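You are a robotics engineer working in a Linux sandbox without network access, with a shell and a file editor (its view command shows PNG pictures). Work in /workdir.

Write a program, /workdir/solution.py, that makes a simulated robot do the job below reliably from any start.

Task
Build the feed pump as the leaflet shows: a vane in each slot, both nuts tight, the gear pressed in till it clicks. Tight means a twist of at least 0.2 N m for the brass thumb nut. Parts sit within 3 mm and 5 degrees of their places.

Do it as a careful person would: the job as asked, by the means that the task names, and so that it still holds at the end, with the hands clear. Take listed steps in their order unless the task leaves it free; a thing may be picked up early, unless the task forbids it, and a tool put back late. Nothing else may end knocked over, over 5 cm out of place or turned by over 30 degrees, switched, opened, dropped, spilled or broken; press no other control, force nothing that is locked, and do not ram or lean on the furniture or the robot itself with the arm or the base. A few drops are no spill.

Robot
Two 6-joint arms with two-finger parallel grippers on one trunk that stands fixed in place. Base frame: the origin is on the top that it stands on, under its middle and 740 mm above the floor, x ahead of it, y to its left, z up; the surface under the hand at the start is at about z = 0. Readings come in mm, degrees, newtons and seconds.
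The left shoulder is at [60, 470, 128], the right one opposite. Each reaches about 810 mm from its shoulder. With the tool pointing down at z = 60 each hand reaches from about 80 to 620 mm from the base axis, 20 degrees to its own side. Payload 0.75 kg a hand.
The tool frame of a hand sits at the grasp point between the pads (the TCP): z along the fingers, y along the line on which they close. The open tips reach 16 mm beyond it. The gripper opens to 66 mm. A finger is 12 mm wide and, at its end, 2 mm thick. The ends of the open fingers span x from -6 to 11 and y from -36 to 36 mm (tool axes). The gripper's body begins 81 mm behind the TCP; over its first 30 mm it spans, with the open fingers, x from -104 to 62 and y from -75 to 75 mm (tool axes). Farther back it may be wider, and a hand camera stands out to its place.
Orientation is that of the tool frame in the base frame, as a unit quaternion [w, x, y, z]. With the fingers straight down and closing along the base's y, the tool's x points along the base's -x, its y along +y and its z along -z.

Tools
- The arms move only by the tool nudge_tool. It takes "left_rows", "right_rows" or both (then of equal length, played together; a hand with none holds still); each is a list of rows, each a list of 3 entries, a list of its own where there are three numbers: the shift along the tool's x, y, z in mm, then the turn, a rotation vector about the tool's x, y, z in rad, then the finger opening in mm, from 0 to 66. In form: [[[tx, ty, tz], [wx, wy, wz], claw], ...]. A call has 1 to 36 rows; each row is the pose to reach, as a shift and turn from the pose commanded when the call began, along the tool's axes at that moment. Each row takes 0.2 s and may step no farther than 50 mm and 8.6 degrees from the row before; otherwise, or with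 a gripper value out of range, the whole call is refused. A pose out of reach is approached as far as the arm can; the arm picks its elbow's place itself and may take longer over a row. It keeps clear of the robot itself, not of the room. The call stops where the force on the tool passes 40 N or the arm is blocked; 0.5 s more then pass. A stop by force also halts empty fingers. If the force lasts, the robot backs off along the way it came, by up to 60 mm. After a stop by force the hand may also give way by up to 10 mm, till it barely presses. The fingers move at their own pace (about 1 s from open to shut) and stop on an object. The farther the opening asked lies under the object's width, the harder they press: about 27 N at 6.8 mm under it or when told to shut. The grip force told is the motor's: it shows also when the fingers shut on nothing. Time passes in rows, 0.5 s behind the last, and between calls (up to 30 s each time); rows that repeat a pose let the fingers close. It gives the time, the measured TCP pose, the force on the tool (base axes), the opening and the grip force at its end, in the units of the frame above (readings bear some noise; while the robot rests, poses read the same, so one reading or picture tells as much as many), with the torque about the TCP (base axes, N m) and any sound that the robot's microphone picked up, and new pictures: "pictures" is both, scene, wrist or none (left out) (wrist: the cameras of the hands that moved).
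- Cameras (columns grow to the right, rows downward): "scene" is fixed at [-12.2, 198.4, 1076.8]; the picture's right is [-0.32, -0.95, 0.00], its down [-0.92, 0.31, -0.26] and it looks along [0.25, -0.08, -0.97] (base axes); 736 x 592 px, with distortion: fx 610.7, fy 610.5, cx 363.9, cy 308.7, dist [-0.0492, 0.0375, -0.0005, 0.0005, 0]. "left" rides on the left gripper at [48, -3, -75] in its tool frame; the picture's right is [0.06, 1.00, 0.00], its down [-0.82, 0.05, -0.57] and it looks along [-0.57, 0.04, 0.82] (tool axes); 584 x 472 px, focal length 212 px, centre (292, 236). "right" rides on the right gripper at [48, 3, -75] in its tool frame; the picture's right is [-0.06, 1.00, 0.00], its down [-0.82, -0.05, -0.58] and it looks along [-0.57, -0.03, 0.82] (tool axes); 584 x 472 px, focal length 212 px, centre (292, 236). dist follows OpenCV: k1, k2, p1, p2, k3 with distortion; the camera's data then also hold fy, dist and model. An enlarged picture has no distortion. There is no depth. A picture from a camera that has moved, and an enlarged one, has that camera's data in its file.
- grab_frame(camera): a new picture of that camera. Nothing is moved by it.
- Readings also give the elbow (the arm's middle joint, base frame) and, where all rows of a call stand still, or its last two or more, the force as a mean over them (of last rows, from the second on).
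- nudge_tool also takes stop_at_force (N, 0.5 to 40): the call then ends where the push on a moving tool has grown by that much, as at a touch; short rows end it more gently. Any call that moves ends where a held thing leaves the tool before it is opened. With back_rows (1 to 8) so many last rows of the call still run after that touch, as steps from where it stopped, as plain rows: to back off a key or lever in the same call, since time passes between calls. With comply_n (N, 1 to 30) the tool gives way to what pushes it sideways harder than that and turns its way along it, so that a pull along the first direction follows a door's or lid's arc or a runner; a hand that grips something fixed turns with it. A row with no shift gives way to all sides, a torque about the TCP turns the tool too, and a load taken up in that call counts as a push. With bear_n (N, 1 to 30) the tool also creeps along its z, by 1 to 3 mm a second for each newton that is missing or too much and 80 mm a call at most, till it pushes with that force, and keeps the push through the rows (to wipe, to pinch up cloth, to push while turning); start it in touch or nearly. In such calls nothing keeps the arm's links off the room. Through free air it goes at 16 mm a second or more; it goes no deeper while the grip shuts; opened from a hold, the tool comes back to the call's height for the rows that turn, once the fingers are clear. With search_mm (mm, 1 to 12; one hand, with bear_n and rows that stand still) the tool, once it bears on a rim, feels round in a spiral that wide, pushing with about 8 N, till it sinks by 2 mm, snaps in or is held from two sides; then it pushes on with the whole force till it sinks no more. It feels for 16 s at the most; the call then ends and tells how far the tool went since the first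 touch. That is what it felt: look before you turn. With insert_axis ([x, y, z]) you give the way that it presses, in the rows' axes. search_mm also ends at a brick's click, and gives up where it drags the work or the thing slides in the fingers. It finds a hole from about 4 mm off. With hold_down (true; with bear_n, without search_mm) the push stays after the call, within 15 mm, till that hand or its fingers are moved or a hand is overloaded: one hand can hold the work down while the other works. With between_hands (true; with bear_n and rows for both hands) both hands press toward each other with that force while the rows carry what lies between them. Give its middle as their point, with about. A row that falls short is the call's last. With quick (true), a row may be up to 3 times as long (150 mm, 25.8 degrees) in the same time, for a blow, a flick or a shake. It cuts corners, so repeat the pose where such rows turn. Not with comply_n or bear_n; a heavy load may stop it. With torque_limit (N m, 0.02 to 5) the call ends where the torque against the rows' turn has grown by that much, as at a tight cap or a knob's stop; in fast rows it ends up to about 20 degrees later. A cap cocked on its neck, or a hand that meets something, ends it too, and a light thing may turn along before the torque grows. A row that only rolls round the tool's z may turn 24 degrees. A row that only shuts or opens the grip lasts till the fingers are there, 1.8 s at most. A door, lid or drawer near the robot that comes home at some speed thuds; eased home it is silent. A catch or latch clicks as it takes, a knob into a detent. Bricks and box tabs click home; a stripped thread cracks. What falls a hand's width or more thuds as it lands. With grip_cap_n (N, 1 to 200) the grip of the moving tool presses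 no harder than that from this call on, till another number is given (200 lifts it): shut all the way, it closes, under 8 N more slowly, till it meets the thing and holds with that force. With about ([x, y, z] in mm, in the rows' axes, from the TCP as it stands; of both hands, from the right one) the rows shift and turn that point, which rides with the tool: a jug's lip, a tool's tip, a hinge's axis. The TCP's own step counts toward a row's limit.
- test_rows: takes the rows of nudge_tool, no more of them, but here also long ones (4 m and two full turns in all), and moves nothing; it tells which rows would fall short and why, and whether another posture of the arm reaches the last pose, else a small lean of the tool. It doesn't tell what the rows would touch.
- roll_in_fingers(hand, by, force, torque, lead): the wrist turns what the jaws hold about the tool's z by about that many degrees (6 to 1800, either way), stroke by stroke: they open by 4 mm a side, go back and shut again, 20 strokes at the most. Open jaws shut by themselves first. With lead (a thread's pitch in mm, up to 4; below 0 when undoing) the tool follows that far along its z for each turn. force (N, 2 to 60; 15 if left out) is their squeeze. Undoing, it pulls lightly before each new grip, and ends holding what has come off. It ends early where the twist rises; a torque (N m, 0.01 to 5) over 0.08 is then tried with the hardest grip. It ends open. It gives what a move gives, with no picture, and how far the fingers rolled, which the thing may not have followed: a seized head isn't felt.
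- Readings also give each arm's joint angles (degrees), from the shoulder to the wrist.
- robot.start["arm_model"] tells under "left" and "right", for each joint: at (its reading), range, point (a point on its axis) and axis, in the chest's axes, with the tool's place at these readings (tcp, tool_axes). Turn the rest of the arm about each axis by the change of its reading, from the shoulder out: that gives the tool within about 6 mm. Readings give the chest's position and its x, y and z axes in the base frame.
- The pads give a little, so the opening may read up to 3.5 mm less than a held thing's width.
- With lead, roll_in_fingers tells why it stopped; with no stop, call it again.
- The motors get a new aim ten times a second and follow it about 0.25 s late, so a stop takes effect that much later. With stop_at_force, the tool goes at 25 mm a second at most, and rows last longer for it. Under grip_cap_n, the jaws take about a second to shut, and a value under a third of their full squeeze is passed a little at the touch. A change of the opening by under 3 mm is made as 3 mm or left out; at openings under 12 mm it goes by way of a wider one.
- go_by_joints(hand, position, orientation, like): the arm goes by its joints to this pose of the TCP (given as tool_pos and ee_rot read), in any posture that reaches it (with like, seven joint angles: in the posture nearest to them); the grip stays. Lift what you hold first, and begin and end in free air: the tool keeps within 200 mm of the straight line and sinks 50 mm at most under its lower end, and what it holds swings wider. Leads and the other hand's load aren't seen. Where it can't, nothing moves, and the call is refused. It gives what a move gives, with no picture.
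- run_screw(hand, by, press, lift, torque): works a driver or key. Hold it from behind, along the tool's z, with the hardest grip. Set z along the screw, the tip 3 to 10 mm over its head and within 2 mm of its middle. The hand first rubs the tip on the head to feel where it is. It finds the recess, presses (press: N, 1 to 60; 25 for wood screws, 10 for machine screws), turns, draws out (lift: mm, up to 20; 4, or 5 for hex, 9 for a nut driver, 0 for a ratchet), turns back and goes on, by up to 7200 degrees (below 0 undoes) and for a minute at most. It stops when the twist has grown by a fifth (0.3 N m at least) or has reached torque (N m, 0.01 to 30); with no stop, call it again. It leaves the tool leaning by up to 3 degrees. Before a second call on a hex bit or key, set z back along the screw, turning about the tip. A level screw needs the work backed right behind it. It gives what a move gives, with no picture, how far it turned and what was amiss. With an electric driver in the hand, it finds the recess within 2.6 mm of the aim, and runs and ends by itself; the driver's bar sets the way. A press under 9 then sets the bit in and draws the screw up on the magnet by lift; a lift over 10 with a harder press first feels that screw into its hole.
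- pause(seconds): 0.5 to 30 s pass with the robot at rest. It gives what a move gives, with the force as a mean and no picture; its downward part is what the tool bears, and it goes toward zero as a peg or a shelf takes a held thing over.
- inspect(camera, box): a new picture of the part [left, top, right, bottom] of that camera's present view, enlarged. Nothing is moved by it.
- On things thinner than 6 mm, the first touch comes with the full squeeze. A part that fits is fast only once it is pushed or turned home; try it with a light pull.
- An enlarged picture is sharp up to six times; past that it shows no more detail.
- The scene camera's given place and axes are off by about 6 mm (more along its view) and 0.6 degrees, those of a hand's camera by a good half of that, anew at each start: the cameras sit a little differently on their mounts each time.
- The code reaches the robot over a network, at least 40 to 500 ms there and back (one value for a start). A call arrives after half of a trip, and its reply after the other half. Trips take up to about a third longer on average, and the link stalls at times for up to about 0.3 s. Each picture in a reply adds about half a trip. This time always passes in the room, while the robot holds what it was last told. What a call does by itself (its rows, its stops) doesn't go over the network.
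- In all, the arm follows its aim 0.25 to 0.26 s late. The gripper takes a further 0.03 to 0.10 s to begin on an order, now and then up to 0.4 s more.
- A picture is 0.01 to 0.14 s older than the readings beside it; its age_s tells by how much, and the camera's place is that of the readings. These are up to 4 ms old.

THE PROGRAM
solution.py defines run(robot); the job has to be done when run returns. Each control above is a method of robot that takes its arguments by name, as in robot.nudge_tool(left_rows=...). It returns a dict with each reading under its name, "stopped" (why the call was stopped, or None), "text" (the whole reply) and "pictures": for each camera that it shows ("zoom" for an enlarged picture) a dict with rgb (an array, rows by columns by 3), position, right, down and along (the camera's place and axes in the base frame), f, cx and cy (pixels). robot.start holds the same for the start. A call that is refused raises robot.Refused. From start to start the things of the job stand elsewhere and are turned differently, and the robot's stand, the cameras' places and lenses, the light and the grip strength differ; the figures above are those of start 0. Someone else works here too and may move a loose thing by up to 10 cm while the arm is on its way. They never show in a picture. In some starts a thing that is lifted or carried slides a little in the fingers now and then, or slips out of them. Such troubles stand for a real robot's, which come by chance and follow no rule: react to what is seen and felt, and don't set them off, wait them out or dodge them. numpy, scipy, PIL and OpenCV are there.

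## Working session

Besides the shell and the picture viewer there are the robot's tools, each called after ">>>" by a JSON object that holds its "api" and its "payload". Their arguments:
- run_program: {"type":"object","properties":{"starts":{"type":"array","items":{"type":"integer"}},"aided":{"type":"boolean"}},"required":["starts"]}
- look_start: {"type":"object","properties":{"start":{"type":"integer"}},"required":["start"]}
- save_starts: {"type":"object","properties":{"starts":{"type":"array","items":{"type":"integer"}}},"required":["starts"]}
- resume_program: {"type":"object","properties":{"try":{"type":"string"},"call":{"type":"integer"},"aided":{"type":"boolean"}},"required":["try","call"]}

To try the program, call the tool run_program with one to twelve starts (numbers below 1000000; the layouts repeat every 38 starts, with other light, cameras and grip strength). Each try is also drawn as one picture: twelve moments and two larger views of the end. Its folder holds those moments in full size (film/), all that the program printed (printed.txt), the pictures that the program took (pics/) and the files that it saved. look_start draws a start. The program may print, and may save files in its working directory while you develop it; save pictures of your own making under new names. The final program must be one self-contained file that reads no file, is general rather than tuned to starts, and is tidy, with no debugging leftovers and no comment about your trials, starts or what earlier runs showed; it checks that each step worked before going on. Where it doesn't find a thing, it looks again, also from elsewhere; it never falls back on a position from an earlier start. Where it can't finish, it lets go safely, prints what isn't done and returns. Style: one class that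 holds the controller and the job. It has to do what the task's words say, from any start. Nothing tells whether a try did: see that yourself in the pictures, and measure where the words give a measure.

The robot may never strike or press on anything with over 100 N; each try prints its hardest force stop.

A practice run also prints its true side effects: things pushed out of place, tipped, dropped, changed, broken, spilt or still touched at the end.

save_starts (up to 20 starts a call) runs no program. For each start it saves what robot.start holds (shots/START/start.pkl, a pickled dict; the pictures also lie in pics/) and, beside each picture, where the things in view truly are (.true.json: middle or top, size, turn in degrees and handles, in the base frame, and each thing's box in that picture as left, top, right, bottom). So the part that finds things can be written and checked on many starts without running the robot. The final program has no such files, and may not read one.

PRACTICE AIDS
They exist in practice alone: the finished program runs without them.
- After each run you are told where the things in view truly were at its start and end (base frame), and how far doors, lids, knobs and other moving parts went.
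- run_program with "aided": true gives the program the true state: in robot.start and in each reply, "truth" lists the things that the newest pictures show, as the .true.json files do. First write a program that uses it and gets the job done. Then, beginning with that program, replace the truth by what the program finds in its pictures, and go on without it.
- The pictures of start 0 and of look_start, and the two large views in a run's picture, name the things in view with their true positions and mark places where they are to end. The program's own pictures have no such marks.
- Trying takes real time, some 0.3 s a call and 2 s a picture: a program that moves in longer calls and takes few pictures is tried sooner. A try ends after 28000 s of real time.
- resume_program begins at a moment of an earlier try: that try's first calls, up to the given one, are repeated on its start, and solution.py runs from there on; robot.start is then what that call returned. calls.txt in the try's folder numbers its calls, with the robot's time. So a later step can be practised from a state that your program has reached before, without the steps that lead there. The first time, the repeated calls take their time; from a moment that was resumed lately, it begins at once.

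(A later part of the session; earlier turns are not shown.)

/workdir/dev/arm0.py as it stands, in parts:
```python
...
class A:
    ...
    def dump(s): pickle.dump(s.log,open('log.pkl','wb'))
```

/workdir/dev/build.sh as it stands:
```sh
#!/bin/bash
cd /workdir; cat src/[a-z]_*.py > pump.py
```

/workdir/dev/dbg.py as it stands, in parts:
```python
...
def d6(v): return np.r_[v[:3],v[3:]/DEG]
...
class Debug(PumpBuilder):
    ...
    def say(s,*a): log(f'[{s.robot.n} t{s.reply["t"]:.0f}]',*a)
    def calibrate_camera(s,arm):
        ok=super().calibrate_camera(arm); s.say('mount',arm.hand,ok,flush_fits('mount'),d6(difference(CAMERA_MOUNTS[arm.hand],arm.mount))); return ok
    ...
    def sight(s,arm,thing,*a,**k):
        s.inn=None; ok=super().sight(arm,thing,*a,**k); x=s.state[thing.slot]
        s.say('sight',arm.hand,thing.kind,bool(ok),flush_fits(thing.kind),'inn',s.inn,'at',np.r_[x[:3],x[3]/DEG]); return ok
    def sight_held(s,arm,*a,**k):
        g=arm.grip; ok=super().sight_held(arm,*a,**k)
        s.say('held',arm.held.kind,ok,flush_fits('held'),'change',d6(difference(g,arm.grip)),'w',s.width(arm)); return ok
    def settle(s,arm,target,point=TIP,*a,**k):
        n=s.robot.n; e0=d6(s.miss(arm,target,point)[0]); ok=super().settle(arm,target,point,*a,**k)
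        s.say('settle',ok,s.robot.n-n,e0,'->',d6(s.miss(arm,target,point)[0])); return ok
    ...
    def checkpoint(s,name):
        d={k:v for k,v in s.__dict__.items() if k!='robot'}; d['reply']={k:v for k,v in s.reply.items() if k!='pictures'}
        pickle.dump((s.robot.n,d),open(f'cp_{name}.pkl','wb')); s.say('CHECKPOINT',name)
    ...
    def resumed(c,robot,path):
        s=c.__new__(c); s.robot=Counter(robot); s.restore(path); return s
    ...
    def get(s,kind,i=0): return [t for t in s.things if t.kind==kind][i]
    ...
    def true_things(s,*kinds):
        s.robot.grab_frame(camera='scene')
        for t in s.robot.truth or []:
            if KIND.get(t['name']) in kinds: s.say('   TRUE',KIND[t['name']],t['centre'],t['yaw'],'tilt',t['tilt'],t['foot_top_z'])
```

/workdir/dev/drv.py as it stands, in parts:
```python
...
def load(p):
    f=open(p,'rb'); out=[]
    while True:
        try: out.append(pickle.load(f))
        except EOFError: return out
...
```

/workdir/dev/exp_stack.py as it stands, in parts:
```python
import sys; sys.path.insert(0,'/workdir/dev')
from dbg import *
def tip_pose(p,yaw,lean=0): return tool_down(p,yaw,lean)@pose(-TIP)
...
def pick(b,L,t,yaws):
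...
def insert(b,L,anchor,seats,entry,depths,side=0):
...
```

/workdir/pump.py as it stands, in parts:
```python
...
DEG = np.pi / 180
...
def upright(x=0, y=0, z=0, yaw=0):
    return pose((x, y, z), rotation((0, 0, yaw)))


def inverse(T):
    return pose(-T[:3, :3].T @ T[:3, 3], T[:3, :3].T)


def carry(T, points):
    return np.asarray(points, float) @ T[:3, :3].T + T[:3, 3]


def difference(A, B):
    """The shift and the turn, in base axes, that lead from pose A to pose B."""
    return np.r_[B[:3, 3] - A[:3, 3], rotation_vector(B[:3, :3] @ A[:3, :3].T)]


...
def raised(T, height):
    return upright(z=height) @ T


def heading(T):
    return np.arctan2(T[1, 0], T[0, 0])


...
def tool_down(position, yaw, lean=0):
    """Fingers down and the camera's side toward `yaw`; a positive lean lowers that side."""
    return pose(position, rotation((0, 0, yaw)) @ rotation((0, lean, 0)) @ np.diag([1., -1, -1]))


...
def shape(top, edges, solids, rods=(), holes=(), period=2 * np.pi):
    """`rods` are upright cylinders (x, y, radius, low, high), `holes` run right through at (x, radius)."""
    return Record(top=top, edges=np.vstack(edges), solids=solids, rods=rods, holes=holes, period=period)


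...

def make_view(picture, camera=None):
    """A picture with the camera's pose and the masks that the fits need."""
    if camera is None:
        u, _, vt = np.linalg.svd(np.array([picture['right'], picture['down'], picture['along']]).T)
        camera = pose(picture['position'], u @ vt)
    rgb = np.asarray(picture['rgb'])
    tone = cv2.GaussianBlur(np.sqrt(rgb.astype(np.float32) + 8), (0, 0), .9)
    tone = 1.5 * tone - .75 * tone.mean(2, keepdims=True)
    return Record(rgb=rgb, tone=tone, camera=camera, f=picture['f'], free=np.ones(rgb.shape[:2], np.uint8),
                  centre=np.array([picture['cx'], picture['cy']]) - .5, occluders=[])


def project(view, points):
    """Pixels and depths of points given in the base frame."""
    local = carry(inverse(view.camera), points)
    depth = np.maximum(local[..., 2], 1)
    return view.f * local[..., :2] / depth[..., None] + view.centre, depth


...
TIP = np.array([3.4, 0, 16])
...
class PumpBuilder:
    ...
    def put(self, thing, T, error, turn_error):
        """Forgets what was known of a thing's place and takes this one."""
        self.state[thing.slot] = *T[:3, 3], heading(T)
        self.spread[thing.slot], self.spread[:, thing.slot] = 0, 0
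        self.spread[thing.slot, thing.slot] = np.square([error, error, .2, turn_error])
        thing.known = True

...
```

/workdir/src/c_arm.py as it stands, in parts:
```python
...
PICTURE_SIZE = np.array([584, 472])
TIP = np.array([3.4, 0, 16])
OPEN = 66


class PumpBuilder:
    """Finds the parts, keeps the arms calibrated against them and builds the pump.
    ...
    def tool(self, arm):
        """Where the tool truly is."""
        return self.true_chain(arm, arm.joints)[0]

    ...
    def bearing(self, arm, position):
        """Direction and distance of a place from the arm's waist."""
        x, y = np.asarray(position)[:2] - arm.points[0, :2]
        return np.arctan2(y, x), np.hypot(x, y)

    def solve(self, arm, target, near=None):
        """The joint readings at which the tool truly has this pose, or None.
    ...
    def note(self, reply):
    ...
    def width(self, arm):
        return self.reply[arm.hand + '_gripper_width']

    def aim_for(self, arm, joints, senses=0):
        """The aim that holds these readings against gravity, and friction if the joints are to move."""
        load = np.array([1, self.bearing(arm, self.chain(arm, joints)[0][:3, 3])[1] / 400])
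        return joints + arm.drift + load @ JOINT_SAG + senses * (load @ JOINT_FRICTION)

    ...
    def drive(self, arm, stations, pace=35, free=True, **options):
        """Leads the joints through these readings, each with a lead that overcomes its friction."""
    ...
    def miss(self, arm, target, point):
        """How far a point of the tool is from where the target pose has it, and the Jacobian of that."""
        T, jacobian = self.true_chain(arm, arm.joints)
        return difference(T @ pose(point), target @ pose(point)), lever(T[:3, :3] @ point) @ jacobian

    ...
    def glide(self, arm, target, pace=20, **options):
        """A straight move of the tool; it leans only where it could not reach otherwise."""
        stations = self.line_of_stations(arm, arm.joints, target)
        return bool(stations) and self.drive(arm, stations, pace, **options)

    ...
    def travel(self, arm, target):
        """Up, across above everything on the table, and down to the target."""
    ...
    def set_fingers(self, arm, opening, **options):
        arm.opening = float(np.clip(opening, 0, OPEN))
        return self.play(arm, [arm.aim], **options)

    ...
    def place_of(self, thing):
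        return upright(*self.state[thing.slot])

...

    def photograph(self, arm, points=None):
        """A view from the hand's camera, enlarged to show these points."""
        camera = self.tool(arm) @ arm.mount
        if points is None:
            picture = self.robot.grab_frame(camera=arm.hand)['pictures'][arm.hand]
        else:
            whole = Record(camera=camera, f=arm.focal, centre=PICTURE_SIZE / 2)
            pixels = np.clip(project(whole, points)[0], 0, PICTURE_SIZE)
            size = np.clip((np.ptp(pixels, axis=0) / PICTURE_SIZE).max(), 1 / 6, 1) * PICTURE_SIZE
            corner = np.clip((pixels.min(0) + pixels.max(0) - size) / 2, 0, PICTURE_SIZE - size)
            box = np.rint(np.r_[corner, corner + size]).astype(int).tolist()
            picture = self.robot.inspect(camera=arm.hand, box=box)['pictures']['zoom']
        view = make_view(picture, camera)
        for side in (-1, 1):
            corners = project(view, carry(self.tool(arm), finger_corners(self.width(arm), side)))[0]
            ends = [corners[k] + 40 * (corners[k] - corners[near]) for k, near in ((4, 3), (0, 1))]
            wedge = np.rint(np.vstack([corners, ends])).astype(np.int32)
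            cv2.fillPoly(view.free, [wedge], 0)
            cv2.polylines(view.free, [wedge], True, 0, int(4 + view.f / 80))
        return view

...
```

```bash
cd /workdir; cat runs/021*/log.txt | cut -c1-800; ls runs/021*
```

```text
[129 t255] grip [ 0.72 -0.   21.43]
[131 t259] held nut True #1 score 0.81 seen 0.88 change [ 0.17  0.03 -0.16 -0.11  0.34 -0.  ] w 24.6
[132 t259] sight left block True #2 score 0.68 seen 0.52 inn [ 0.96 -0.28 -0.54  0.12 -0.51 -0.05] at [ 90.04 231.38  -0.1   -0.15]
[133 t259] sight left cover True #3 score 0.80 seen 0.68 inn [ 0.48 -0.34  0.19  0.82 -0.46  0.07] at [ 89.84 231.    56.9   -0.09]
[135 t264] sight left block True #4 score 0.73 seen 0.50 inn [-0.11  0.44 -0.76  0.32 -0.66 -0.09] at [ 89.96 231.49  -0.11  -0.17]
[136 t266] settle True 1 [-0.37  0.62 -1.18 -0.12 -0.11 -0.  ] -> [-0.04  0.09 -0.89 -0.21 -0.18 -0.01]
[137 t268] down 81 [ 0.52 -0.45 -0.71  0.05  0.05 -0.03] [-0.6, 0.0, -1.6]
[138 t270] down 79 [ 0.33 -0.2  -0.76  0.13  0.03 -0.02] [0.3, 0.9, -0.8]
[139 t272] down 77 [-0.06 -0.15 -0.25 -0.02  0.11  0.01] [1.0, 0.4, 0.4]
[140 t274] down 75 [-0.13 -0.66 -0.65  0.08  0.05  0.11] [0.6, -0.1, 5.5]
[141 t276] down 73 [-0.19 -0.53 -2.42  0.12  0.17  0.22] [0.2, 4.5, 8.4]
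[143 t276]    TRUE nut [128.0, 231.0, 82.0] 26.0 tilt 0 [74.0, 89.0]
[143 t276]    TRUE nut [417.0, -101.0, 8.0] -33.0 tilt 0 [0.0, 15.0]
[143 t276] CHECKPOINT nuton
[144 t307] t: 306.6 | left_tool_pos: [130.6, 234.2, 92.1] | left_ee_rot: [0.009, 0.609, 0.793, 0.006] | left_ft_force: [0.2, 0.4, 0.7] | left_mean force: [0.46, -0.18, -0.47] | left_wrist_torque: [0.02, 0.02, -0.02] | left_gripper_width: 38.9 | left_grasp_force: 0.0 | left_joint angles: [74.3, -14.9, 0.0, 133.1, -1.3, 61.5, -0.1] | left_elbow: [54.9, 489.0, 433.0] | right_tool_pos: [299.3, -330.2, 250.3] | right_ee_rot: [0.001, -0.001, 1.0, 0.001] | right_ft_force: [-0.1, -0.4, -0.4] | right_mean force: [-0.1, -0.03, 0.1] | right_wrist_torque: [0.04, 0.01, 0.03] | right_gripper_width: 65.9 | right_grasp_force: 0.1 | right_joint angles: [30.3, -15.5, 0.0, 102.2, 0.0, 93.1, 30.1] | right_elbow: [40.2, -481.2, 432.8] | chest position: [-0.0, -0.0, 127.8] | chest axes: [[1.0, 0.0, 0.0], [0.0, 
[144 t307] [126.63 231.55  73.41] [ 74.29 -14.96 133.06  -1.34  61.53  -0.13]
[145 t307]    TRUE nut [128.0, 231.0, 81.0] 30.0 tilt 0 [73.0, 88.0]
[145 t307]    TRUE nut [417.0, -101.0, 8.0] -33.0 tilt 0 [0.0, 15.0]
[147 t338] t: 338.1 | left_tool_pos: [131.2, 234.1, 91.4] | left_ee_rot: [0.007, 0.598, 0.802, 0.0] | left_ft_force: [-0.7, 0.3, 0.3] | left_mean force: [-0.4, 0.55, -0.47] | left_wrist_torque: [-0.05, -0.04, 0.01] | left_gripper_width: 38.9 | left_grasp_force: 0.0 | left_joint angles: [73.7, -14.9, 0.0, 133.2, -0.6, 61.2, 0.6] | left_elbow: [53.9, 488.9, 433.0] | right_tool_pos: [299.3, -330.2, 250.3] | right_ee_rot: [0.001, -0.001, 1.0, 0.001] | right_ft_force: [-1.1, -0.4, 0.0] | right_mean force: [-0.02, -0.17, 0.07] | right_wrist_torque: [-0.01, -0.02, 0.0] | right_gripper_width: 65.9 | right_grasp_force: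 0.0 | right_joint angles: [30.3, -15.5, 0.0, 102.2, 0.0, 93.1, 30.1] | right_elbow: [40.2, -481.2, 432.8] | chest position: [-0.0, -0.0, 127.8] | chest axes: [[1.0, 0.0, 0.0], [0.0, 
[147 t338] [127.04 231.24  72.77] [ 73.66 -14.96 133.2   -0.63  61.21   0.55]
[148 t338]    TRUE nut [128.0, 231.0, 80.0] 32.0 tilt 0 [72.0, 87.0]
[148 t338]    TRUE nut [417.0, -101.0, 8.0] -33.0 tilt 0 [0.0, 15.0]
[150 t370] t: 370.1 | left_tool_pos: [131.5, 235.1, 90.1] | left_ee_rot: [0.008, 0.588, 0.809, 0.002] | left_ft_force: [0.3, -0.7, -0.4] | left_mean force: [0.19, 0.0, -0.1] | left_wrist_torque: [0.0, 0.01, 0.0] | left_gripper_width: 38.9 | left_grasp_force: 0.1 | left_joint angles: [73.8, -14.9, 0.0, 133.5, -1.0, 61.0, 2.1] | left_elbow: [53.9, 488.9, 433.0] | right_tool_pos: [299.3, -330.2, 250.3] | right_ee_rot: [0.001, -0.001, 1.0, 0.001] | right_ft_force: [-0.6, 0.4, -0.4] | right_mean force: [0.04, 0.15, 0.04] | right_wrist_torque: [0.02, 0.02, 0.0] | right_gripper_width: 65.9 | right_grasp_force: 0.0 | right_joint angles: [30.3, -15.5, 0.0, 102.2, 0.0, 93.1, 30.1] | right_elbow: [40.2, -481.2, 432.8] | chest position: [-0.0, -0.0, 127.8] | chest axes: [[1.0, 0.0, 0.0], [0.0, 1.0, 0.
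[150 t370] [127.44 232.3   71.44] [ 73.74 -14.95 133.48  -0.94  60.98   2.12]
[151 t370]    TRUE nut [128.0, 231.0, 78.0] 34.0 tilt 0 [71.0, 86.0]
[151 t370]    TRUE nut [417.0, -101.0, 8.0] -33.0 tilt 0 [0.0, 15.0]
[153 t402] t: 401.9 | left_tool_pos: [130.6, 235.0, 89.4] | left_ee_rot: [0.008, 0.582, 0.813, 0.002] | left_ft_force: [0.2, 0.2, 0.0] | left_mean force: [-0.08, 0.22, -0.06] | left_wrist_torque: [-0.06, -0.01, 0.01] | left_gripper_width: 38.6 | left_grasp_force: 0.1 | left_joint angles: [73.9, -14.9, 0.0, 133.6, -0.8, 60.8, 3.1] | left_elbow: [55.0, 489.1, 433.0] | right_tool_pos: [299.3, -330.2, 250.3] | right_ee_rot: [0.001, -0.001, 1.0, 0.001] | right_ft_force: [-0.4, -0.1, 0.6] | right_mean force: [-0.24, -0.11, -0.14] | right_wrist_torque: [-0.02, -0.07, -0.02] | right_gripper_width: 65.9 | right_grasp_force: 0.1 | right_joint angles: [30.3, -15.5, 0.0, 102.2, 0.0, 93.1, 30.1] | right_elbow: [40.2, -481.2, 432.8] | chest position: [-0.0, -0.0, 127.8] | chest axes: [[1.0, 0.0, 0.0], [
[153 t402] [126.49 232.16  70.73] [ 73.88 -14.93 133.6   -0.85  60.81   3.08]
[154 t402]    TRUE nut [128.0, 231.0, 77.0] 35.0 tilt 0 [70.0, 85.0]
[154 t402]    TRUE nut [417.0, -101.0, 8.0] -33.0 tilt 0 [0.0, 15.0]
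[156 t434] t: 433.5 | left_tool_pos: [130.4, 235.3, 88.9] | left_ee_rot: [0.008, 0.571, 0.821, 0.002] | left_ft_force: [0.1, -0.3, 0.2] | left_mean force: [0.24, -0.14, 0.0] | left_wrist_torque: [-0.02, 0.03, 0.02] | left_gripper_width: 38.9 | left_grasp_force: 0.0 | left_joint angles: [74.0, -14.9, 0.0, 133.7, -0.9, 60.7, 4.8] | left_elbow: [55.0, 489.1, 433.0] | right_tool_pos: [299.3, -330.2, 250.3] | right_ee_rot: [0.001, -0.001, 1.0, 0.001] | right_ft_force: [-0.2, 0.8, -1.0] | right_mean force: [-0.04, 0.02, -0.06] | right_wrist_torque: [-0.02, 0.0, -0.03] | right_gripper_width: 65.9 | right_grasp_force: 0.0 | right_joint angles: [30.3, -15.5, 0.0, 102.2, 0.0, 93.1, 30.1] | right_elbow: [40.2, -481.2, 432.8] | chest position: [-0.0, -0.0, 127.8] | chest axes: [[1.0, 0.0, 0.0], [0.0, 
[156 t434] [126.28 232.46  70.22] [ 73.96 -14.93 133.72  -0.92  60.72   4.76]
[157 t434]    TRUE nut [128.0, 231.0, 76.0] 36.0 tilt 0 [68.0, 83.0]
[157 t434]    TRUE nut [417.0, -101.0, 8.0] -33.0 tilt 0 [0.0, 15.0]
calls.txt
cp_nuton.pkl
f001_held.jpg
f002_block.jpg
f003_cover.jpg
f004_block.jpg
film
film.png
log.txt
pics
printed.txt
s_on.jpg
s_r0.jpg
s_r1.jpg
s_r2.jpg
s_r3.jpg
s_r4.jpg
solution.py
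```

```bash
cd /workdir; tail -8 runs/021*/calls.txt; grep "t: 433" runs/021*/log.txt | cut -c700-; cat > solution.py <<'E'
import sys; sys.path.insert(0,'/workdir/dev')
from dbg import *
exec(open('/workdir/dev/exp_stack.py').read().split('def run')[0])
def tail(r): return [l for l in r['text'].split('\n') if not l.startswith(('left_','right_','chest','t:'))], r['left_gripper_width'], r['left_wrist_torque'],{k:v for k,v in r.items() if not k.startswith(('left_','right_','chest','truth','text','pictures'))}
def run(robot):
    b=Debug.resumed(robot,'/workdir/runs/021_start70/cp_nuton.pkl'); L,R=b.arms; blk=b.get('block'); t=L.held; b.note(robot.start); b.robot.n=158; pt=L.grip[:3,3]
    for tq in (.3,.3,.5):
        r=b.note(b.robot.roll_in_fingers(hand='left',by=900,force=15,torque=tq,lead=1.25)); b.say(tail(r)); b.say(carry(b.tool(L),pt),L.joints/DEG); b.true_things('nut','block')
    L.held=None; L.opening=b.width(L); L.aim=b.aim_for(L,L.joints); b.put(t,upright(*carry(b.place_of(blk),(37,0,67))),.5,1)
    b.glide(L,raised(b.tool(L),50)); L.in_step=False; b.sight(L,t)
    g=b.get('gear'); a=b.bearing(R,b.place_of(g)[:3,3])[0]
    b.drive(L,[b.solve(L,tool_down((300,400,250),np.pi))])
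    b.calibrate_camera(R); pick(b,R,g,[a+np.pi]); b.checkpoint('gearheld')
E
```

```text
151 370.6 s grab_frame
152 371.4 s inspect
153 401.9 s roll_in_fingers
154 402.4 s grab_frame
155 403.2 s inspect
156 433.5 s roll_in_fingers
157 434.0 s grab_frame
158 434.7 s inspect
w: [40.2, -481.2, 432.8] | chest position: [-0.0, -0.0, 127.8] | chest axes: [[1.0, 0.0, 0.0], [0.0, 1.0, 0.0], [0.0, 0.0, 1.0]] | fingers rolled: 360.0 | strokes: 4
```

>>> {"api": "resume_program", "payload": {"try": "021_start70", "call": 158, "aided": true}}

```text
start 70: the program ran to its end; ended at 584 s after 19 calls; force stops 0; side effects: vp gear is still touched; picture: runs/022_start70/film.png
truly, at the start (base frame, mm): feed pump block middle [91.0, 232.0, 41.0], turned 0.0 degrees; bronze wear plate middle [358.0, 388.0, 15.0], turned -98.0 degrees; pump liner middle [382.0, 220.0, 10.0], turned 89.0 degrees; pump rotor middle [312.0, 75.0, 20.0], turned 167.0 degrees; pump vane middle [204.0, 95.0, 10.0], turned -34.0 degrees; pump vane middle [389.0, 18.0, 10.0], turned 105.0 degrees; pump vane middle [332.0, 157.0, 10.0], turned -80.0 degrees; pump cover middle [259.0, 288.0, 5.0], turned -93.0 degrees; brass thumb nut middle [240.0, 162.0, 8.0], turned 34.0 degrees; brass thumb nut middle [417.0, -101.0, 8.0], turned -33.0 degrees; drive gear middle [237.0, -232.0, 21.0], turned 117.0 degrees; leaflet middle [519.0, -650.0, 133.0], turned -90.0 degrees; scrap tray middle [225.0, -465.0, 13.0], turned -90.0 degrees; sooty nozzle middle [225.0, -650.0, 121.0], turned -90.0 degrees; plate rest middle [358.0, 388.0, 6.0], turned -98.0 degrees; leaflet middle [569.0, 178.0, 133.0], turned -93.0 degrees
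truly, at the end (base frame, mm): feed pump block middle [91.0, 233.0, 41.0], turned 0.0 degrees; pump liner middle [91.0, 233.0, 47.0], turned -180.0 degrees; pump vane middle [179.0, -16.0, 10.0], turned -90.0 degrees; pump vane middle [389.0, 18.0, 10.0], turned 105.0 degrees; pump cover middle [91.0, 233.0, 62.0], turned 0.0 degrees; brass thumb nut middle [128.0, 233.0, 74.0], turned 4.0 degrees; brass thumb nut middle [417.0, -101.0, 8.0], turned -33.0 degrees; drive gear middle [236.0, -234.0, 61.0], turned 117.0 degrees; vane rack middle [240.0, -50.0, 6.0], turned -90.0 degrees; shaft rack middle [320.0, -50.0, 13.0], turned -90.0 degrees; scrap tray middle [225.0, -465.0, 13.0], turned -90.0 degrees; plate rest middle [358.0, 387.0, 6.0], turned -98.0 degrees; leaflet middle [569.0, 178.0, 133.0], turned -93.0 degrees; sooty nozzle middle [225.0, -650.0, 121.0], turned -90.0 degrees
```

```bash
cd /workdir; cat runs/022*/log.txt | cut -c1-900
```

```text
   STOP roll_in_fingers the twist at the wrist rose to the torque asked for
[159 t476] (['fingers rolled: 423.0', 'strokes: 5', 'stopped: the twist at the wrist rose to the torque asked for'], 39.2, [0.1, 0.03, 0.01], {'stopped': 'the twist at the wrist rose to the torque asked for', 't': 476.2, 'fingers rolled': 423.0, 'strokes': 5})
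[159 t476] [130.66 233.01  68.8 ] [ 72.79 -14.5  133.62  -0.45  60.74 -76.04]
[160 t476]    TRUE block [91.0, 231.0, 41.0] -1.0 tilt 0 [0.0, 82.0]
[160 t476]    TRUE nut [128.0, 231.0, 74.0] 9.0 tilt 0 [67.0, 82.0]
[160 t476]    TRUE nut [417.0, -101.0, 8.0] -33.0 tilt 0 [0.0, 15.0]
   STOP roll_in_fingers the twist at the wrist rose to the torque asked for
[161 t495] (['fingers rolled: 57.0', 'strokes: 2', 'stopped: the twist at the wrist rose to the torque asked for'], 38.6, [-0.06, -0.01, -0.04], {'stopped': 'the twist at the wrist rose to the torque asked for', 't': 495.2, 'fingers rolled': 57.0, 'strokes': 2})
[161 t495] [129.14 231.87  69.27] [ 73.28 -14.25 133.28  -0.55  61.13 -94.69]
[162 t495]    TRUE block [91.0, 232.0, 41.0] -1.0 tilt 0 [0.0, 82.0]
[162 t495]    TRUE nut [128.0, 231.0, 74.0] 5.0 tilt 0 [67.0, 82.0]
[162 t495]    TRUE nut [417.0, -101.0, 8.0] -33.0 tilt 0 [0.0, 15.0]
   STOP roll_in_fingers it turns too hard, or the strokes slip, at about 0.39 N m
[163 t554] (['fingers rolled: 337.0', 'strokes: 5', 'stopped: it turns too hard, or the strokes slip, at about 0.39 N m'], 58.9, [0.14, 0.01, 0.0], {'stopped': 'it turns too hard, or the strokes slip, at about 0.39 N m', 't': 554.3, 'fingers rolled': 337.0, 'strokes': 5})
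[163 t554] [126.75 232.67  65.27] [ 73.57 -13.07 133.03  -0.35  61.49 -60.4 ]
[164 t554]    TRUE block [91.0, 233.0, 41.0] 0.0 tilt 0 [0.0, 82.0]
[164 t554]    TRUE nut [128.0, 233.0, 74.0] 4.0 tilt 0 [67.0, 82.0]
[164 t554]    TRUE nut [417.0, -101.0, 8.0] -33.0 tilt 0 [0.0, 15.0]
[166 t558] sight left nut False #1 score 0.25 seen 1.00 inn None at [126.96 231.38  66.89   0.  ]
[169 t566] mount right True #2 score 0.94 seen 1.00 [-1.34 -0.95  1.78 -0.18  0.19  0.48]
[171 t571] sight right gear True #3 score 0.64 seen 1.00 inn [ 4.77 -6.87  1.87 -2.47  0.78  0.62] at [ 237.57 -232.04    0.    117.  ]
[173 t576] sight right gear True #4 score 0.73 seen 1.00 inn [-0.46  0.82 -2.06 -0.88 -1.2   1.31] at [ 236.6  -231.54   -0.    116.36]
[174 t579] settle True 0 [-0.26 -0.41  0.3   0.14  0.    0.09] -> [-0.26 -0.41  0.3   0.14  0.    0.09]
[175 t580] closed 34.0 0.0 [-0.16 -0.21  0.32  0.15  0.01  0.09]
[177 t583] held gear True #5 score 0.77 seen 0.83 change [0.34 0.01 0.35 0.09 0.65 0.  ] w 34.0
[177 t583] CHECKPOINT gearheld
```

```bash
cd /workdir; cat > solution.py <<'E'
import sys; sys.path.insert(0,'/workdir/dev')
from dbg import *
exec(open('/workdir/dev/exp_stack.py').read().split('def run')[0])
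def tail(r): return [l for l in r['text'].split('\n') if not l.startswith(('left_','right_','chest','t:'))], r['left_gripper_width'], r['left_ft_force']
def run(robot):
    b=Debug.resumed(robot,'/workdir/runs/022_start70/cp_gearheld.pkl'); L,R=b.arms; blk=b.get('block'); g=R.held
    P=np.array([280,45,0]); off=heading(b.tool(R))-heading(b.tool(R)@R.grip); az=b.bearing(R,P)[0]
    goal=lambda z:upright(280,45,z,az+np.pi-off)@inverse(R.grip)
    b.travel(R,goal(10)); b.sight_held(R)
    for z in (3,0,-2): b.glide(R,goal(z),4,free=z>2); b.say('down',z,d6(b.miss(R,goal(z),R.grip[:3,3])[0]),b.reply['right_ft_force'])
    b.set_fingers(R,50); R.held=None; b.put(g,goal(0)@R.grip,3,1); b.travel(R,tool_down((300,-330,250),np.pi))
    pick(b,L,g,[b.bearing(L,P)[0]+np.pi]); b.put(blk,b.place_of(blk),2,2*DEG); cov=b.get('cover'); b.put(cov,b.place_of(cov),2,2*DEG)
    az=b.bearing(L,b.place_of(blk)[:3,3])[0]; off=heading(b.tool(L))-heading(b.tool(L)@L.grip); pt=L.grip[:3,3]
    goal=lambda z:upright(*carry(b.place_of(cov),(-3,0,z-57)),az+np.pi-off)@inverse(L.grip)
    b.travel(L,goal(95)); b.sight_held(L); b.sight(L,blk); b.sight(L,cov)
    b.glide(L,goal(72),8); b.sight(L,cov); b.settle(L,goal(70),pt)
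    for z in (64,58,52,48,46,44,42,40,38,36):
        b.glide(L,goal(z),4,free=False); e=d6(b.miss(L,goal(z),pt)[0]); b.say('down',z,e,b.reply['left_ft_force'])
        if e[2]<-2.5: break
    b.true_things('gear','rotor'); b.checkpoint('gearin')
    b.set_fingers(L,50); L.held=None; b.glide(L,raised(b.tool(L),25)); b.true_things('gear'); b.set_fingers(L,0)
    G=lambda z:tip_pose(carry(b.place_of(cov),(-3,0,z-57)),az+np.pi)
    b.glide(L,G(90),8)
    for z in range(84,62,-2):
        b.glide(L,G(z),4,free=False); b.say('press',z,d6(b.miss(L,G(z),TIP)[0]),tail(b.reply)); b.true_things('gear')
    b.glide(L,G(120),8); b.true_things('gear')
E
```

```text
(no output)
```

>>> {"api": "resume_program", "payload": {"try": "022_start70", "call": 177, "aided": true}}

```text
start 70: the program ran to its end; ended at 699 s after 64 calls; force stops 6, the hardest at 55 N; side effects: none; picture: runs/023_start70/film.png
truly, at the start (base frame, mm): feed pump block middle [91.0, 232.0, 41.0], turned 0.0 degrees; bronze wear plate middle [358.0, 388.0, 15.0], turned -98.0 degrees; pump liner middle [382.0, 220.0, 10.0], turned 89.0 degrees; pump rotor middle [312.0, 75.0, 20.0], turned 167.0 degrees; pump vane middle [204.0, 95.0, 10.0], turned -34.0 degrees; pump vane middle [389.0, 18.0, 10.0], turned 105.0 degrees; pump vane middle [332.0, 157.0, 10.0], turned -80.0 degrees; pump cover middle [259.0, 288.0, 5.0], turned -93.0 degrees; brass thumb nut middle [240.0, 162.0, 8.0], turned 34.0 degrees; brass thumb nut middle [417.0, -101.0, 8.0], turned -33.0 degrees; drive gear middle [237.0, -232.0, 21.0], turned 117.0 degrees; leaflet middle [519.0, -650.0, 133.0], turned -90.0 degrees; scrap tray middle [225.0, -465.0, 13.0], turned -90.0 degrees; sooty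 nozzle middle [225.0, -650.0, 121.0], turned -90.0 degrees; plate rest middle [358.0, 388.0, 6.0], turned -98.0 degrees; leaflet middle [569.0, 178.0, 133.0], turned -93.0 degrees
truly, at the end (base frame, mm): feed pump block middle [91.0, 233.0, 41.0], turned 0.0 degrees; bronze wear plate middle [91.0, 233.0, 35.0], turned 0.0 degrees; pump liner middle [91.0, 232.0, 47.0], turned -180.0 degrees; pump rotor middle [88.0, 233.0, 37.0], turned 180.0 degrees; pump vane middle [204.0, 95.0, 10.0], turned -34.0 degrees; pump vane middle [179.0, -16.0, 10.0], turned -90.0 degrees; pump vane middle [389.0, 18.0, 10.0], turned 105.0 degrees; pump cover middle [91.0, 232.0, 62.0], turned 0.0 degrees; brass thumb nut middle [128.0, 233.0, 74.0], turned 4.0 degrees; brass thumb nut middle [417.0, -101.0, 8.0], turned -33.0 degrees; drive gear middle [88.0, 233.0, 64.0], turned 116.0 degrees; scrap tray middle [225.0, -465.0, 13.0], turned -90.0 degrees; plate rest middle [358.0, 387.0, 6.0], turned -98.0 degrees; vane rack middle [240.0, -50.0, 6.0], turned -90.0 degrees; shaft rack middle [320.0, -50.0, 13.0], turned -90.0 degrees; leaflet middle [519.0, -650.0, 133.0], turned -90.0 degrees
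```

```bash
cd /workdir; cat runs/023*/log.txt | cut -c1-220
```

```text
[179 t589] held gear True #1 score 0.79 seen 0.83 change [-0.03  0.04  0.05 -0.05 -0.02  0.  ] w 34.0
[180 t592] down 3 [ 0.79  0.47  2.14  0.28 -0.03 -0.05] [1.0, 0.4, -1.2]
[181 t594] down 0 [ 0.33 -0.36  0.02 -0.15 -0.11  0.06] [0.7, 1.6, -0.9]
[182 t596] down -2 [ 0.05 -0.32 -1.86 -0.08  0.1  -0.06] [1.5, 3.4, 4.0]
[186 t608] sight left gear True #2 score 0.68 seen 1.00 inn [ 2.97  1.17 -0.07  0.96 -0.18 -3.69] at [282.17  45.2    0.   128.77]
[188 t612] sight left gear True #3 score 0.78 seen 1.00 inn [ 0.42  0.12 -1.61  0.53 -0.12 -5.17] at [282.5   44.98  -0.03 123.66]
[191 t618] settle True 2 [-0.6   0.41  1.75 -0.07  0.04  0.11] -> [ 0.32 -0.1   0.42 -0.16 -0.26 -0.12]
[192 t620] closed 34.0 33.3 [ 0.06  0.02  0.21 -0.13 -0.15 -0.1 ]
[194 t622] held gear True #4 score 0.79 seen 0.84 change [-0.12  0.18  0.52 -0.22  0.27  0.  ] w 34.0
[196 t628] held gear True #5 score 0.85 seen 0.84 change [-0.12  0.19  0.04 -0.28 -0.21 -0.  ] w 34.0
[197 t628] sight left block True #6 score 0.65 seen 0.60 inn [ 0.78  1.1  -0.05 -0.09 -0.27  0.31] at [ 90.24 232.53  -0.12   0.02]
[198 t628] sight left cover True #7 score 0.78 seen 0.51 inn [ 0.28  1.17 -0.03  1.55 -0.12  0.23] at [ 90.09 231.67  56.9    0.05]
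[200 t632] sight left cover True #8 score 0.77 seen 0.41 inn [-0.25  0.6  -0.36  1.21 -0.44 -0.1 ] at [ 89.93 231.85  56.89  -0.03]
[203 t639] settle True 3 [-0.15  0.9  -2.5   0.14 -0.11  0.06] -> [-0.04  0.1  -0.49 -0.17 -0.12  0.16]
[204 t641] down 64 [-0.56 -0.01  0.01 -0.19  0.1  -0.45] [1.1, -2.3, 0.7]
[205 t643] down 58 [ 0.43 -0.43  0.18  0.11  0.   -0.19] [0.1, -1.5, -0.7]
[206 t645] down 52 [-0.05 -0.37 -0.14 -0.1  -0.07 -0.15] [0.2, 0.1, -0.5]
[207 t647] down 48 [-0.21 -0.16 -0.07 -0.01  0.09 -0.18] [0.2, -1.0, -1.3]
[208 t649] down 46 [ 0.02 -0.64  0.59 -0.2   0.02 -0.1 ] [0.2, -0.9, -1.5]
[209 t650] down 44 [-0.03 -0.36 -0.62 -0.01 -0.03 -0.16] [0.2, 0.1, -0.4]
[210 t652] down 42 [ 0.08 -0.15 -1.33  0.09 -0.05 -0.17] [-0.2, 2.8, 5.2]
[211 t654] down 40 [-0.12 -0.22 -3.21  0.07  0.02 -0.06] [0.2, 3.7, 10.8]
[212 t654]    TRUE rotor [88.0, 233.0, 37.0] -180.0 tilt 0 [17.0, 56.0]
[212 t654]    TRUE gear [88.0, 233.0, 65.0] 117.0 tilt 1 [43.0, 86.0]
[212 t654] CHECKPOINT gearin
[215 t660]    TRUE gear [88.0, 233.0, 65.0] 117.0 tilt 0 [44.0, 86.0]
[218 t666] press 84 [ 0.34  1.27 -1.9   0.19 -0.05  0.03] (["left joints allow a turn about the tool's z of: [170.0, -170.0]"], 0.0, [0.2, 0.6, 6.4])
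[219 t666]    TRUE gear [88.0, 233.0, 65.0] 117.0 tilt 0 [44.0, 86.0]
[220 t669] press 82 [-0.19  2.03 -3.86  0.41  0.06  0.03] (["left joints allow a turn about the tool's z of: [170.0, -170.0]"], 0.0, [0.7, 0.9, 10.5])
[221 t669]    TRUE gear [88.0, 233.0, 65.0] 117.0 tilt 1 [43.0, 86.0]
   HEARD heard: snap
[222 t672] press 80 [-0.22  2.42 -4.95  0.74  0.09  0.03] (["left joints allow a turn about the tool's z of: [170.0, -170.0]", 'heard: snap'], 0.0, [0.4, 2.1, 14.6])
[223 t672]    TRUE gear [88.0, 233.0, 64.0] 117.0 tilt 1 [42.0, 85.0]
[224 t674] press 78 [-0.24  2.25 -6.95  0.86  0.15  0.  ] (["left joints allow a turn about the tool's z of: [170.0, -170.0]"], 0.0, [0.6, 3.8, 19.0])
[225 t674]    TRUE gear [88.0, 233.0, 64.0] 117.0 tilt 1 [42.0, 85.0]
[226 t677] press 76 [-0.31  2.45 -8.96  1.15 -0.02  0.  ] (["left joints allow a turn about the tool's z of: [170.0, -170.0]"], 0.0, [0.1, 6.5, 25.2])
[227 t677]    TRUE gear [88.0, 232.0, 64.0] 117.0 tilt 1 [42.0, 85.0]
   STOP nudge_tool stopped in row 5 (left hand): the force on the tool passed its limit at 45 N (the readings are from after the stop); the commanded pose is now the measured one
[228 t680] press 74 [ -0.3    2.57 -11.15   1.31   0.32   0.06] (["left joints allow a turn about the tool's z of: [170.0, -170.0]", 'stops so far: 1, the hardest at 45 N', 'stopped in row 5 (left hand): the force on the
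[229 t680]    TRUE gear [88.0, 233.0, 64.0] 117.0 tilt 0 [43.0, 85.0]
   STOP nudge_tool stopped in row 6 (left hand): the force on the tool passed its limit at 42 N (the readings are from after the stop); the commanded pose is now the measured one
[230 t683] press 72 [ -0.48   3.4  -12.97   1.71   0.16   0.06] (["left joints allow a turn about the tool's z of: [170.0, -170.0]", 'stops so far: 2, the hardest at 45 N', 'stopped in row 6 (left hand): the force on the
[231 t683]    TRUE gear [88.0, 233.0, 64.0] 117.0 tilt 0 [43.0, 85.0]
   STOP nudge_tool stopped in row 6 (left hand): the force on the tool passed its limit at 47 N (the readings are from after the stop); the commanded pose is now the measured one
[232 t686] press 70 [ -0.56   4.37 -15.05   1.99   0.42   0.06] (["left joints allow a turn about the tool's z of: [170.0, -170.0]", 'stops so far: 3, the hardest at 47 N', 'stopped in row 6 (left hand): the force on the
[233 t686]    TRUE gear [88.0, 233.0, 64.0] 116.0 tilt 0 [43.0, 85.0]
   STOP nudge_tool stopped in row 6 (left hand): the force on the tool passed its limit at 50 N (the readings are from after the stop); the commanded pose is now the measured one
[234 t688] press 68 [ -0.75   4.93 -17.12   2.2    0.26   0.07] (["left joints allow a turn about the tool's z of: [170.0, -170.0]", 'stops so far: 4, the hardest at 50 N', 'stopped in row 6 (left hand): the force on the
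[235 t688]    TRUE gear [88.0, 233.0, 64.0] 116.0 tilt 0 [43.0, 85.0]
   STOP nudge_tool stopped in row 6 (left hand): the force on the tool passed its limit at 52 N (the readings are from after the stop); the commanded pose is now the measured one
[236 t691] press 66 [ -1.     5.86 -19.03   2.46   0.51   0.06] (["left joints allow a turn about the tool's z of: [170.0, -170.0]", 'stops so far: 5, the hardest at 52 N', 'stopped in row 6 (left hand): the force on the
[237 t691]    TRUE gear [88.0, 233.0, 64.0] 116.0 tilt 0 [43.0, 85.0]
   STOP nudge_tool stopped in row 6 (left hand): the force on the tool passed its limit at 55 N (the readings are from after the stop); the commanded pose is now the measured one
[238 t694] press 64 [ -0.98   6.53 -21.16   2.76   0.43   0.03] (["left joints allow a turn about the tool's z of: [170.0, -170.0]", 'stops so far: 6, the hardest at 55 N', 'stopped in row 6 (left hand): the force on the
[239 t694]    TRUE gear [88.0, 233.0, 64.0] 116.0 tilt 0 [43.0, 85.0]
[241 t698]    TRUE gear [88.0, 233.0, 64.0] 116.0 tilt 0 [43.0, 85.0]
```

```bash
cd /workdir; cat > src/d_survey.py <<'E'

    # ------------------------------------------------------------ the survey

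    def park(self, arm):
        """Folds the arm out of the other's way and out of the scene camera's view of the parts."""
        around = PARKING[arm.hand]
        place = arm.points[0, :2] + 230 * np.array([np.cos(around), np.sin(around)])
        target = tool_down((*place, 240), around + np.pi)
        if np.linalg.norm(difference(self.tool(arm), target)[:3]) > 40:
            self.travel(arm, target)

    def photograph_table(self):
        """One large view, joined from enlarged parts of the scene camera's picture."""
        whole = self.robot.start['pictures']['scene']
        size = np.array(whole['rgb'].shape[1::-1])
        large = dict(whole, f=3 * whole['f'], cx=3 * whole['cx'], cy=3 * whole['cy'],
                     rgb=np.zeros((3 * size[1], 3 * size[0], 3), np.uint8))
        (x0, y0), (x1, y1) = WORKSPACE
        needed = project(make_view(whole), np.mgrid[x0:x1:20, y0:y1:20, :1].reshape(3, -1).T)[0]
        needed = needed[((needed > 0) & (needed < size - 1)).all(1)]
        covered, tile = np.zeros(large['rgb'].shape[:2], np.uint8), size // 3
        low, high = needed.min(0), needed.max(0)
        counts = np.ceil((high - low - 12) / (tile - 12)).astype(int)
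        for left in np.linspace(low[0], high[0] - tile[0], counts[0]):
            for top in np.linspace(low[1], high[1] - tile[1], counts[1]):
                corner = np.clip(np.rint([left, top]).astype(int), 0, size - tile)
                if ((needed > corner) & (needed < corner + tile)).all(1).any():
                    box = np.r_[corner, corner + tile].tolist()
                    part = self.robot.inspect(camera='scene', box=box)['pictures']['zoom']
                    scale = large['f'] / part['f']
                    warp = np.c_[np.eye(2) * scale, [large[c] - .5 - scale * (part[c] - .5) for c in ('cx', 'cy')]]
                    rgb = np.asarray(part['rgb'])
                    inside = cv2.warpAffine(np.ones(rgb.shape[:2], np.float32), warp, tuple(3 * size)) > .999
                    large['rgb'][inside] = cv2.warpAffine(rgb, warp, tuple(3 * size))[inside]
                    covered |= inside
        view = make_view(large)
        view.free = covered
        return view
E
python - <<'E'
import sys; sys.path.insert(0,'dev'); from edit import sub
sub('src/c_arm.py',[("OPEN = 66\n","OPEN = 66\nPARKING = {'left': 95 * DEG, 'right': 0}\nWORKSPACE = np.array([(-50, -380), (620, 680)])\n")])
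E
bash dev/build.sh
cat > solution.py <<'E'
import sys; sys.path.insert(0,'/workdir/dev')
from dbg import *
def run(robot):
    b=Debug(robot); b.note(robot.start)
    for a in b.arms: b.park(a)
    v=b.photograph_table(); b.robot.grab_frame(camera='scene')
    cv2.imwrite('table.png',v.rgb[...,::-1]); pickle.dump(dict(camera=v.camera,f=v.f,centre=v.centre,truth=b.robot.truth,start={k:x for k,x in robot.start.items()}),open('table.pkl','wb'))
E
```

```text
(no output)
```

>>> {"api": "run_program", "payload": {"starts": [40], "aided": true}}

```text
start 40: the program ran to its end; ended at 17 s after 17 calls; force stops 0; side effects: none; picture: runs/024_start40/film.png
truly, at the start (base frame, mm): feed pump block middle [254.0, 116.0, 41.0], turned -92.0 degrees; bronze wear plate middle [351.0, 233.0, 15.0], turned -86.0 degrees; pump liner middle [282.0, -58.0, 10.0], turned -81.0 degrees; pump rotor middle [192.0, -15.0, 20.0], turned -53.0 degrees; pump vane middle [75.0, -221.0, 10.0], turned -29.0 degrees; pump vane middle [138.0, -181.0, 10.0], turned -154.0 degrees; pump vane middle [127.0, -90.0, 10.0], turned -173.0 degrees; pump vane middle [279.0, -221.0, 3.0], turned 77.0 degrees; pump cover middle [125.0, 189.0, 5.0], turned -83.0 degrees; brass thumb nut middle [196.0, -98.0, 8.0], turned 173.0 degrees; brass thumb nut middle [384.0, -167.0, 8.0], turned -16.0 degrees; drive gear middle [256.0, -369.0, 21.0], turned 164.0 degrees; shaft rack middle [320.0, -200.0, 13.0], turned -90.0 degrees; vane rack middle [254.0, -204.0, 6.0], turned -93.0 degrees; leaflet middle [544.0, 77.0, 133.0], turned -98.0 degrees; plate rest middle [351.0, 233.0, 6.0], turned -86.0 degrees
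truly, at the end (base frame, mm): feed pump block middle [254.0, 116.0, 41.0], turned -92.0 degrees; bronze wear plate middle [351.0, 233.0, 15.0], turned -86.0 degrees; pump liner middle [282.0, -58.0, 10.0], turned -81.0 degrees; pump rotor middle [192.0, -15.0, 20.0], turned -53.0 degrees; pump vane middle [75.0, -221.0, 10.0], turned -29.0 degrees; pump vane middle [138.0, -181.0, 10.0], turned -154.0 degrees; pump vane middle [127.0, -90.0, 10.0], turned -173.0 degrees; pump vane middle [279.0, -221.0, 3.0], turned 77.0 degrees; pump cover middle [125.0, 189.0, 5.0], turned -83.0 degrees; brass thumb nut middle [196.0, -98.0, 8.0], turned 173.0 degrees; brass thumb nut middle [384.0, -167.0, 8.0], turned -16.0 degrees; drive gear middle [256.0, -369.0, 21.0], turned 164.0 degrees; scrap tray middle [225.0, -615.0, 13.0], turned -90.0 degrees; shaft rack middle [320.0, -200.0, 13.0], turned -90.0 degrees; vane rack middle [254.0, -204.0, 6.0], turned -93.0 degrees; leaflet middle [519.0, -800.0, 133.0], turned -90.0 degrees
```

```bash
cd /workdir; python - <<'E'
import cv2,json,glob,numpy as np
im=cv2.imread('runs/024_start40/table.png'); cv2.imwrite('pics/t.jpg',cv2.resize(im,None,fx=.6,fy=.6,interpolation=cv2.INTER_AREA))
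P=[]
for s in range(38):
    for f in glob.glob(f'shots/{s}/pics/*.true.json'):
        d=json.load(open(f)); d=d if isinstance(d,list) else d.get('things',d)
        for t in d:
            if t['name'].startswith(('pump','feed','bronze','brass','drive')): P.append(t['centre'][:2])
P=np.array(P); print(P.min(0),P.max(0))
E
```

```text
[  27. -415.] [552. 536.]
```

View /workdir/pics/t.jpg

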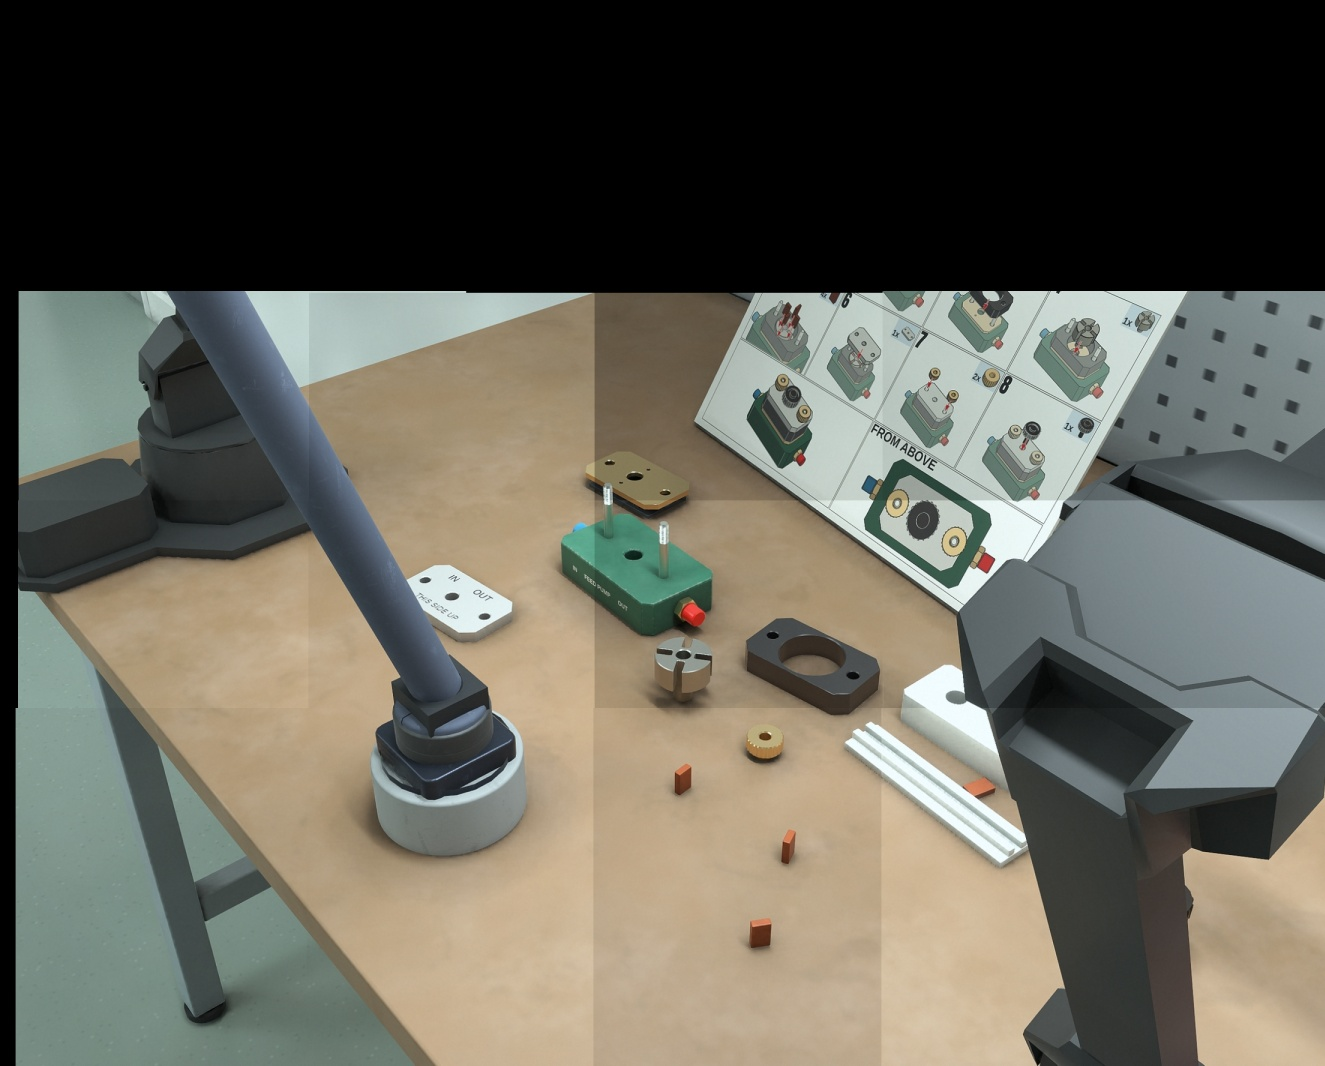

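```bash
cd /workdir; cat > src/d_survey.py <<'E'

    # ------------------------------------------------------------ the survey

    def polar_pose(self, arm, around, distance, height, lean=0):
        """A pose by direction and distance from the arm's waist, with the camera on the inner side."""
        x, y = arm.points[0, :2] + distance * np.array([np.cos(around), np.sin(around)])
        return tool_down((x, y, height), around + np.pi, lean)

    def park(self, arm):
        target = self.polar_pose(arm, PARKING[arm.hand], 230, 260)
        if np.linalg.norm(difference(self.tool(arm), target)[:3]) > 40:
            self.travel(arm, target)

    def lookouts(self):
        """Poses from which the hands' cameras together see the whole table."""
        return [(arm, self.polar_pose(arm, around * DEG, distance, 290, lean * DEG))
                for arm in self.arms for distance, lean, directions in LOOKOUTS[arm.hand] for around in directions]
E
python - <<'E'
import sys; sys.path.insert(0,'dev'); from edit import sub
sub('src/c_arm.py',[(("PARKING =","\n\nclass"),'''PARKING = {'left': 35 * DEG, 'right': 5 * DEG}
LOOKOUTS = {'left': [(250, -6, (10, -35, -80)), (430, 8, (-78, -48, -18, 10))],
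            'right': [(250, -6, (25, 75)), (430, 8, (78, 50, 22))]}
SURVEY_BOX = [160, 0, 425, 214]
'''),
(("    def photograph(","        view = make_view"),'''    def box_round(self, arm, points):
        """The part of the hand camera's picture that shows these points."""
        whole = Record(camera=self.tool(arm) @ arm.mount, f=arm.focal, centre=PICTURE_SIZE / 2)
        pixels = np.clip(project(whole, points)[0], 0, PICTURE_SIZE)
        size = np.clip((np.ptp(pixels, axis=0) / PICTURE_SIZE).max(), 1 / 6, 1) * PICTURE_SIZE
        corner = np.clip((pixels.min(0) + pixels.max(0) - size) / 2, 0, PICTURE_SIZE - size)
        return np.rint(np.r_[corner, corner + size]).astype(int).tolist()

    def photograph(self, arm, points=None):
        """A view from the hand's camera, enlarged to show these points or all that lies before the fingers."""
        box = SURVEY_BOX if points is None else self.box_round(arm, points)
        picture = self.robot.inspect(camera=arm.hand, box=box)['pictures']['zoom']
'''),
("view = make_view(picture, camera)","view = make_view(picture, self.tool(arm) @ arm.mount)"),
])
sub('src/b_vision.py',[(("def make_view","    rgb = np"),'''def make_view(picture, camera):
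    """A picture with the camera's pose and the masks that the fits need."""
''')])
E
bash dev/build.sh
cat > solution.py <<'E'
import sys; sys.path.insert(0,'/workdir/dev')
from dbg import *
def run(robot):
    b=Debug(robot); b.note(robot.start)
    for a in b.arms: b.calibrate_camera(a)
    b.keep=[]; truth=[]
    for k,(a,T) in enumerate(b.lookouts()):
        for o in b.arms:
            if o is not a: b.park(o)
        ok=b.travel(a,T); v=b.photograph(a); b.say(ok,d6(difference(T,b.tool(a)))); truth+=b.robot.truth
        cv2.imwrite(f's_{k:02d}.jpg',v.rgb[...,::-1])
    pickle.dump(dict(views=b.keep,mounts=[a.mount for a in b.arms],truth=truth,start={k:x for k,x in robot.start.items()}),open('survey.pkl','wb'))
E
cp solution.py dev/exp_survey.py; python - <<'E'
import sys,pickle; sys.path.insert(0,'/workdir')
from pump import *
b=PumpBuilder(Record(start=pickle.load(open('/workdir/shots/2/start.pkl','rb'))))
for a,T in b.lookouts():
    q=b.solve(a,T); print(a.hand,T[:3,3].round(),None if q is None else (q/DEG).round())
E
```

```text
left [306. 514. 290.] [-10. -16.  95.  -0. 107.  -0.]
left [265. 327. 290.] [ 35. -16.  95.  -0. 107.  -0.]
left [104. 224. 290.] [ 80. -16.  95.  -0. 107.  -0.]
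left [150.  49. 290.] [78. 10. 65.  0. 97. -0.]
left [348. 151. 290.] [48. 10. 65.  0. 97. -0.]
left [469. 337. 290.] [18. 10. 65.  0. 97. -0.]
left [484. 545. 290.] [-10.  10.  65.   0.  97.  -0.]
right [ 287. -364.  290.] [ 25. -16.  95.  -0. 107.  -0.]
right [ 125. -228.  290.] [ 75. -16.  95.  -0. 107.  -0.]
right [150. -49. 290.] [78. 10. 65.  0. 97. -0.]
right [ 336. -141.  290.] [50. 10. 65.  0. 97. -0.]
right [ 459. -309.  290.] [22. 10. 65.  0. 97. -0.]
```

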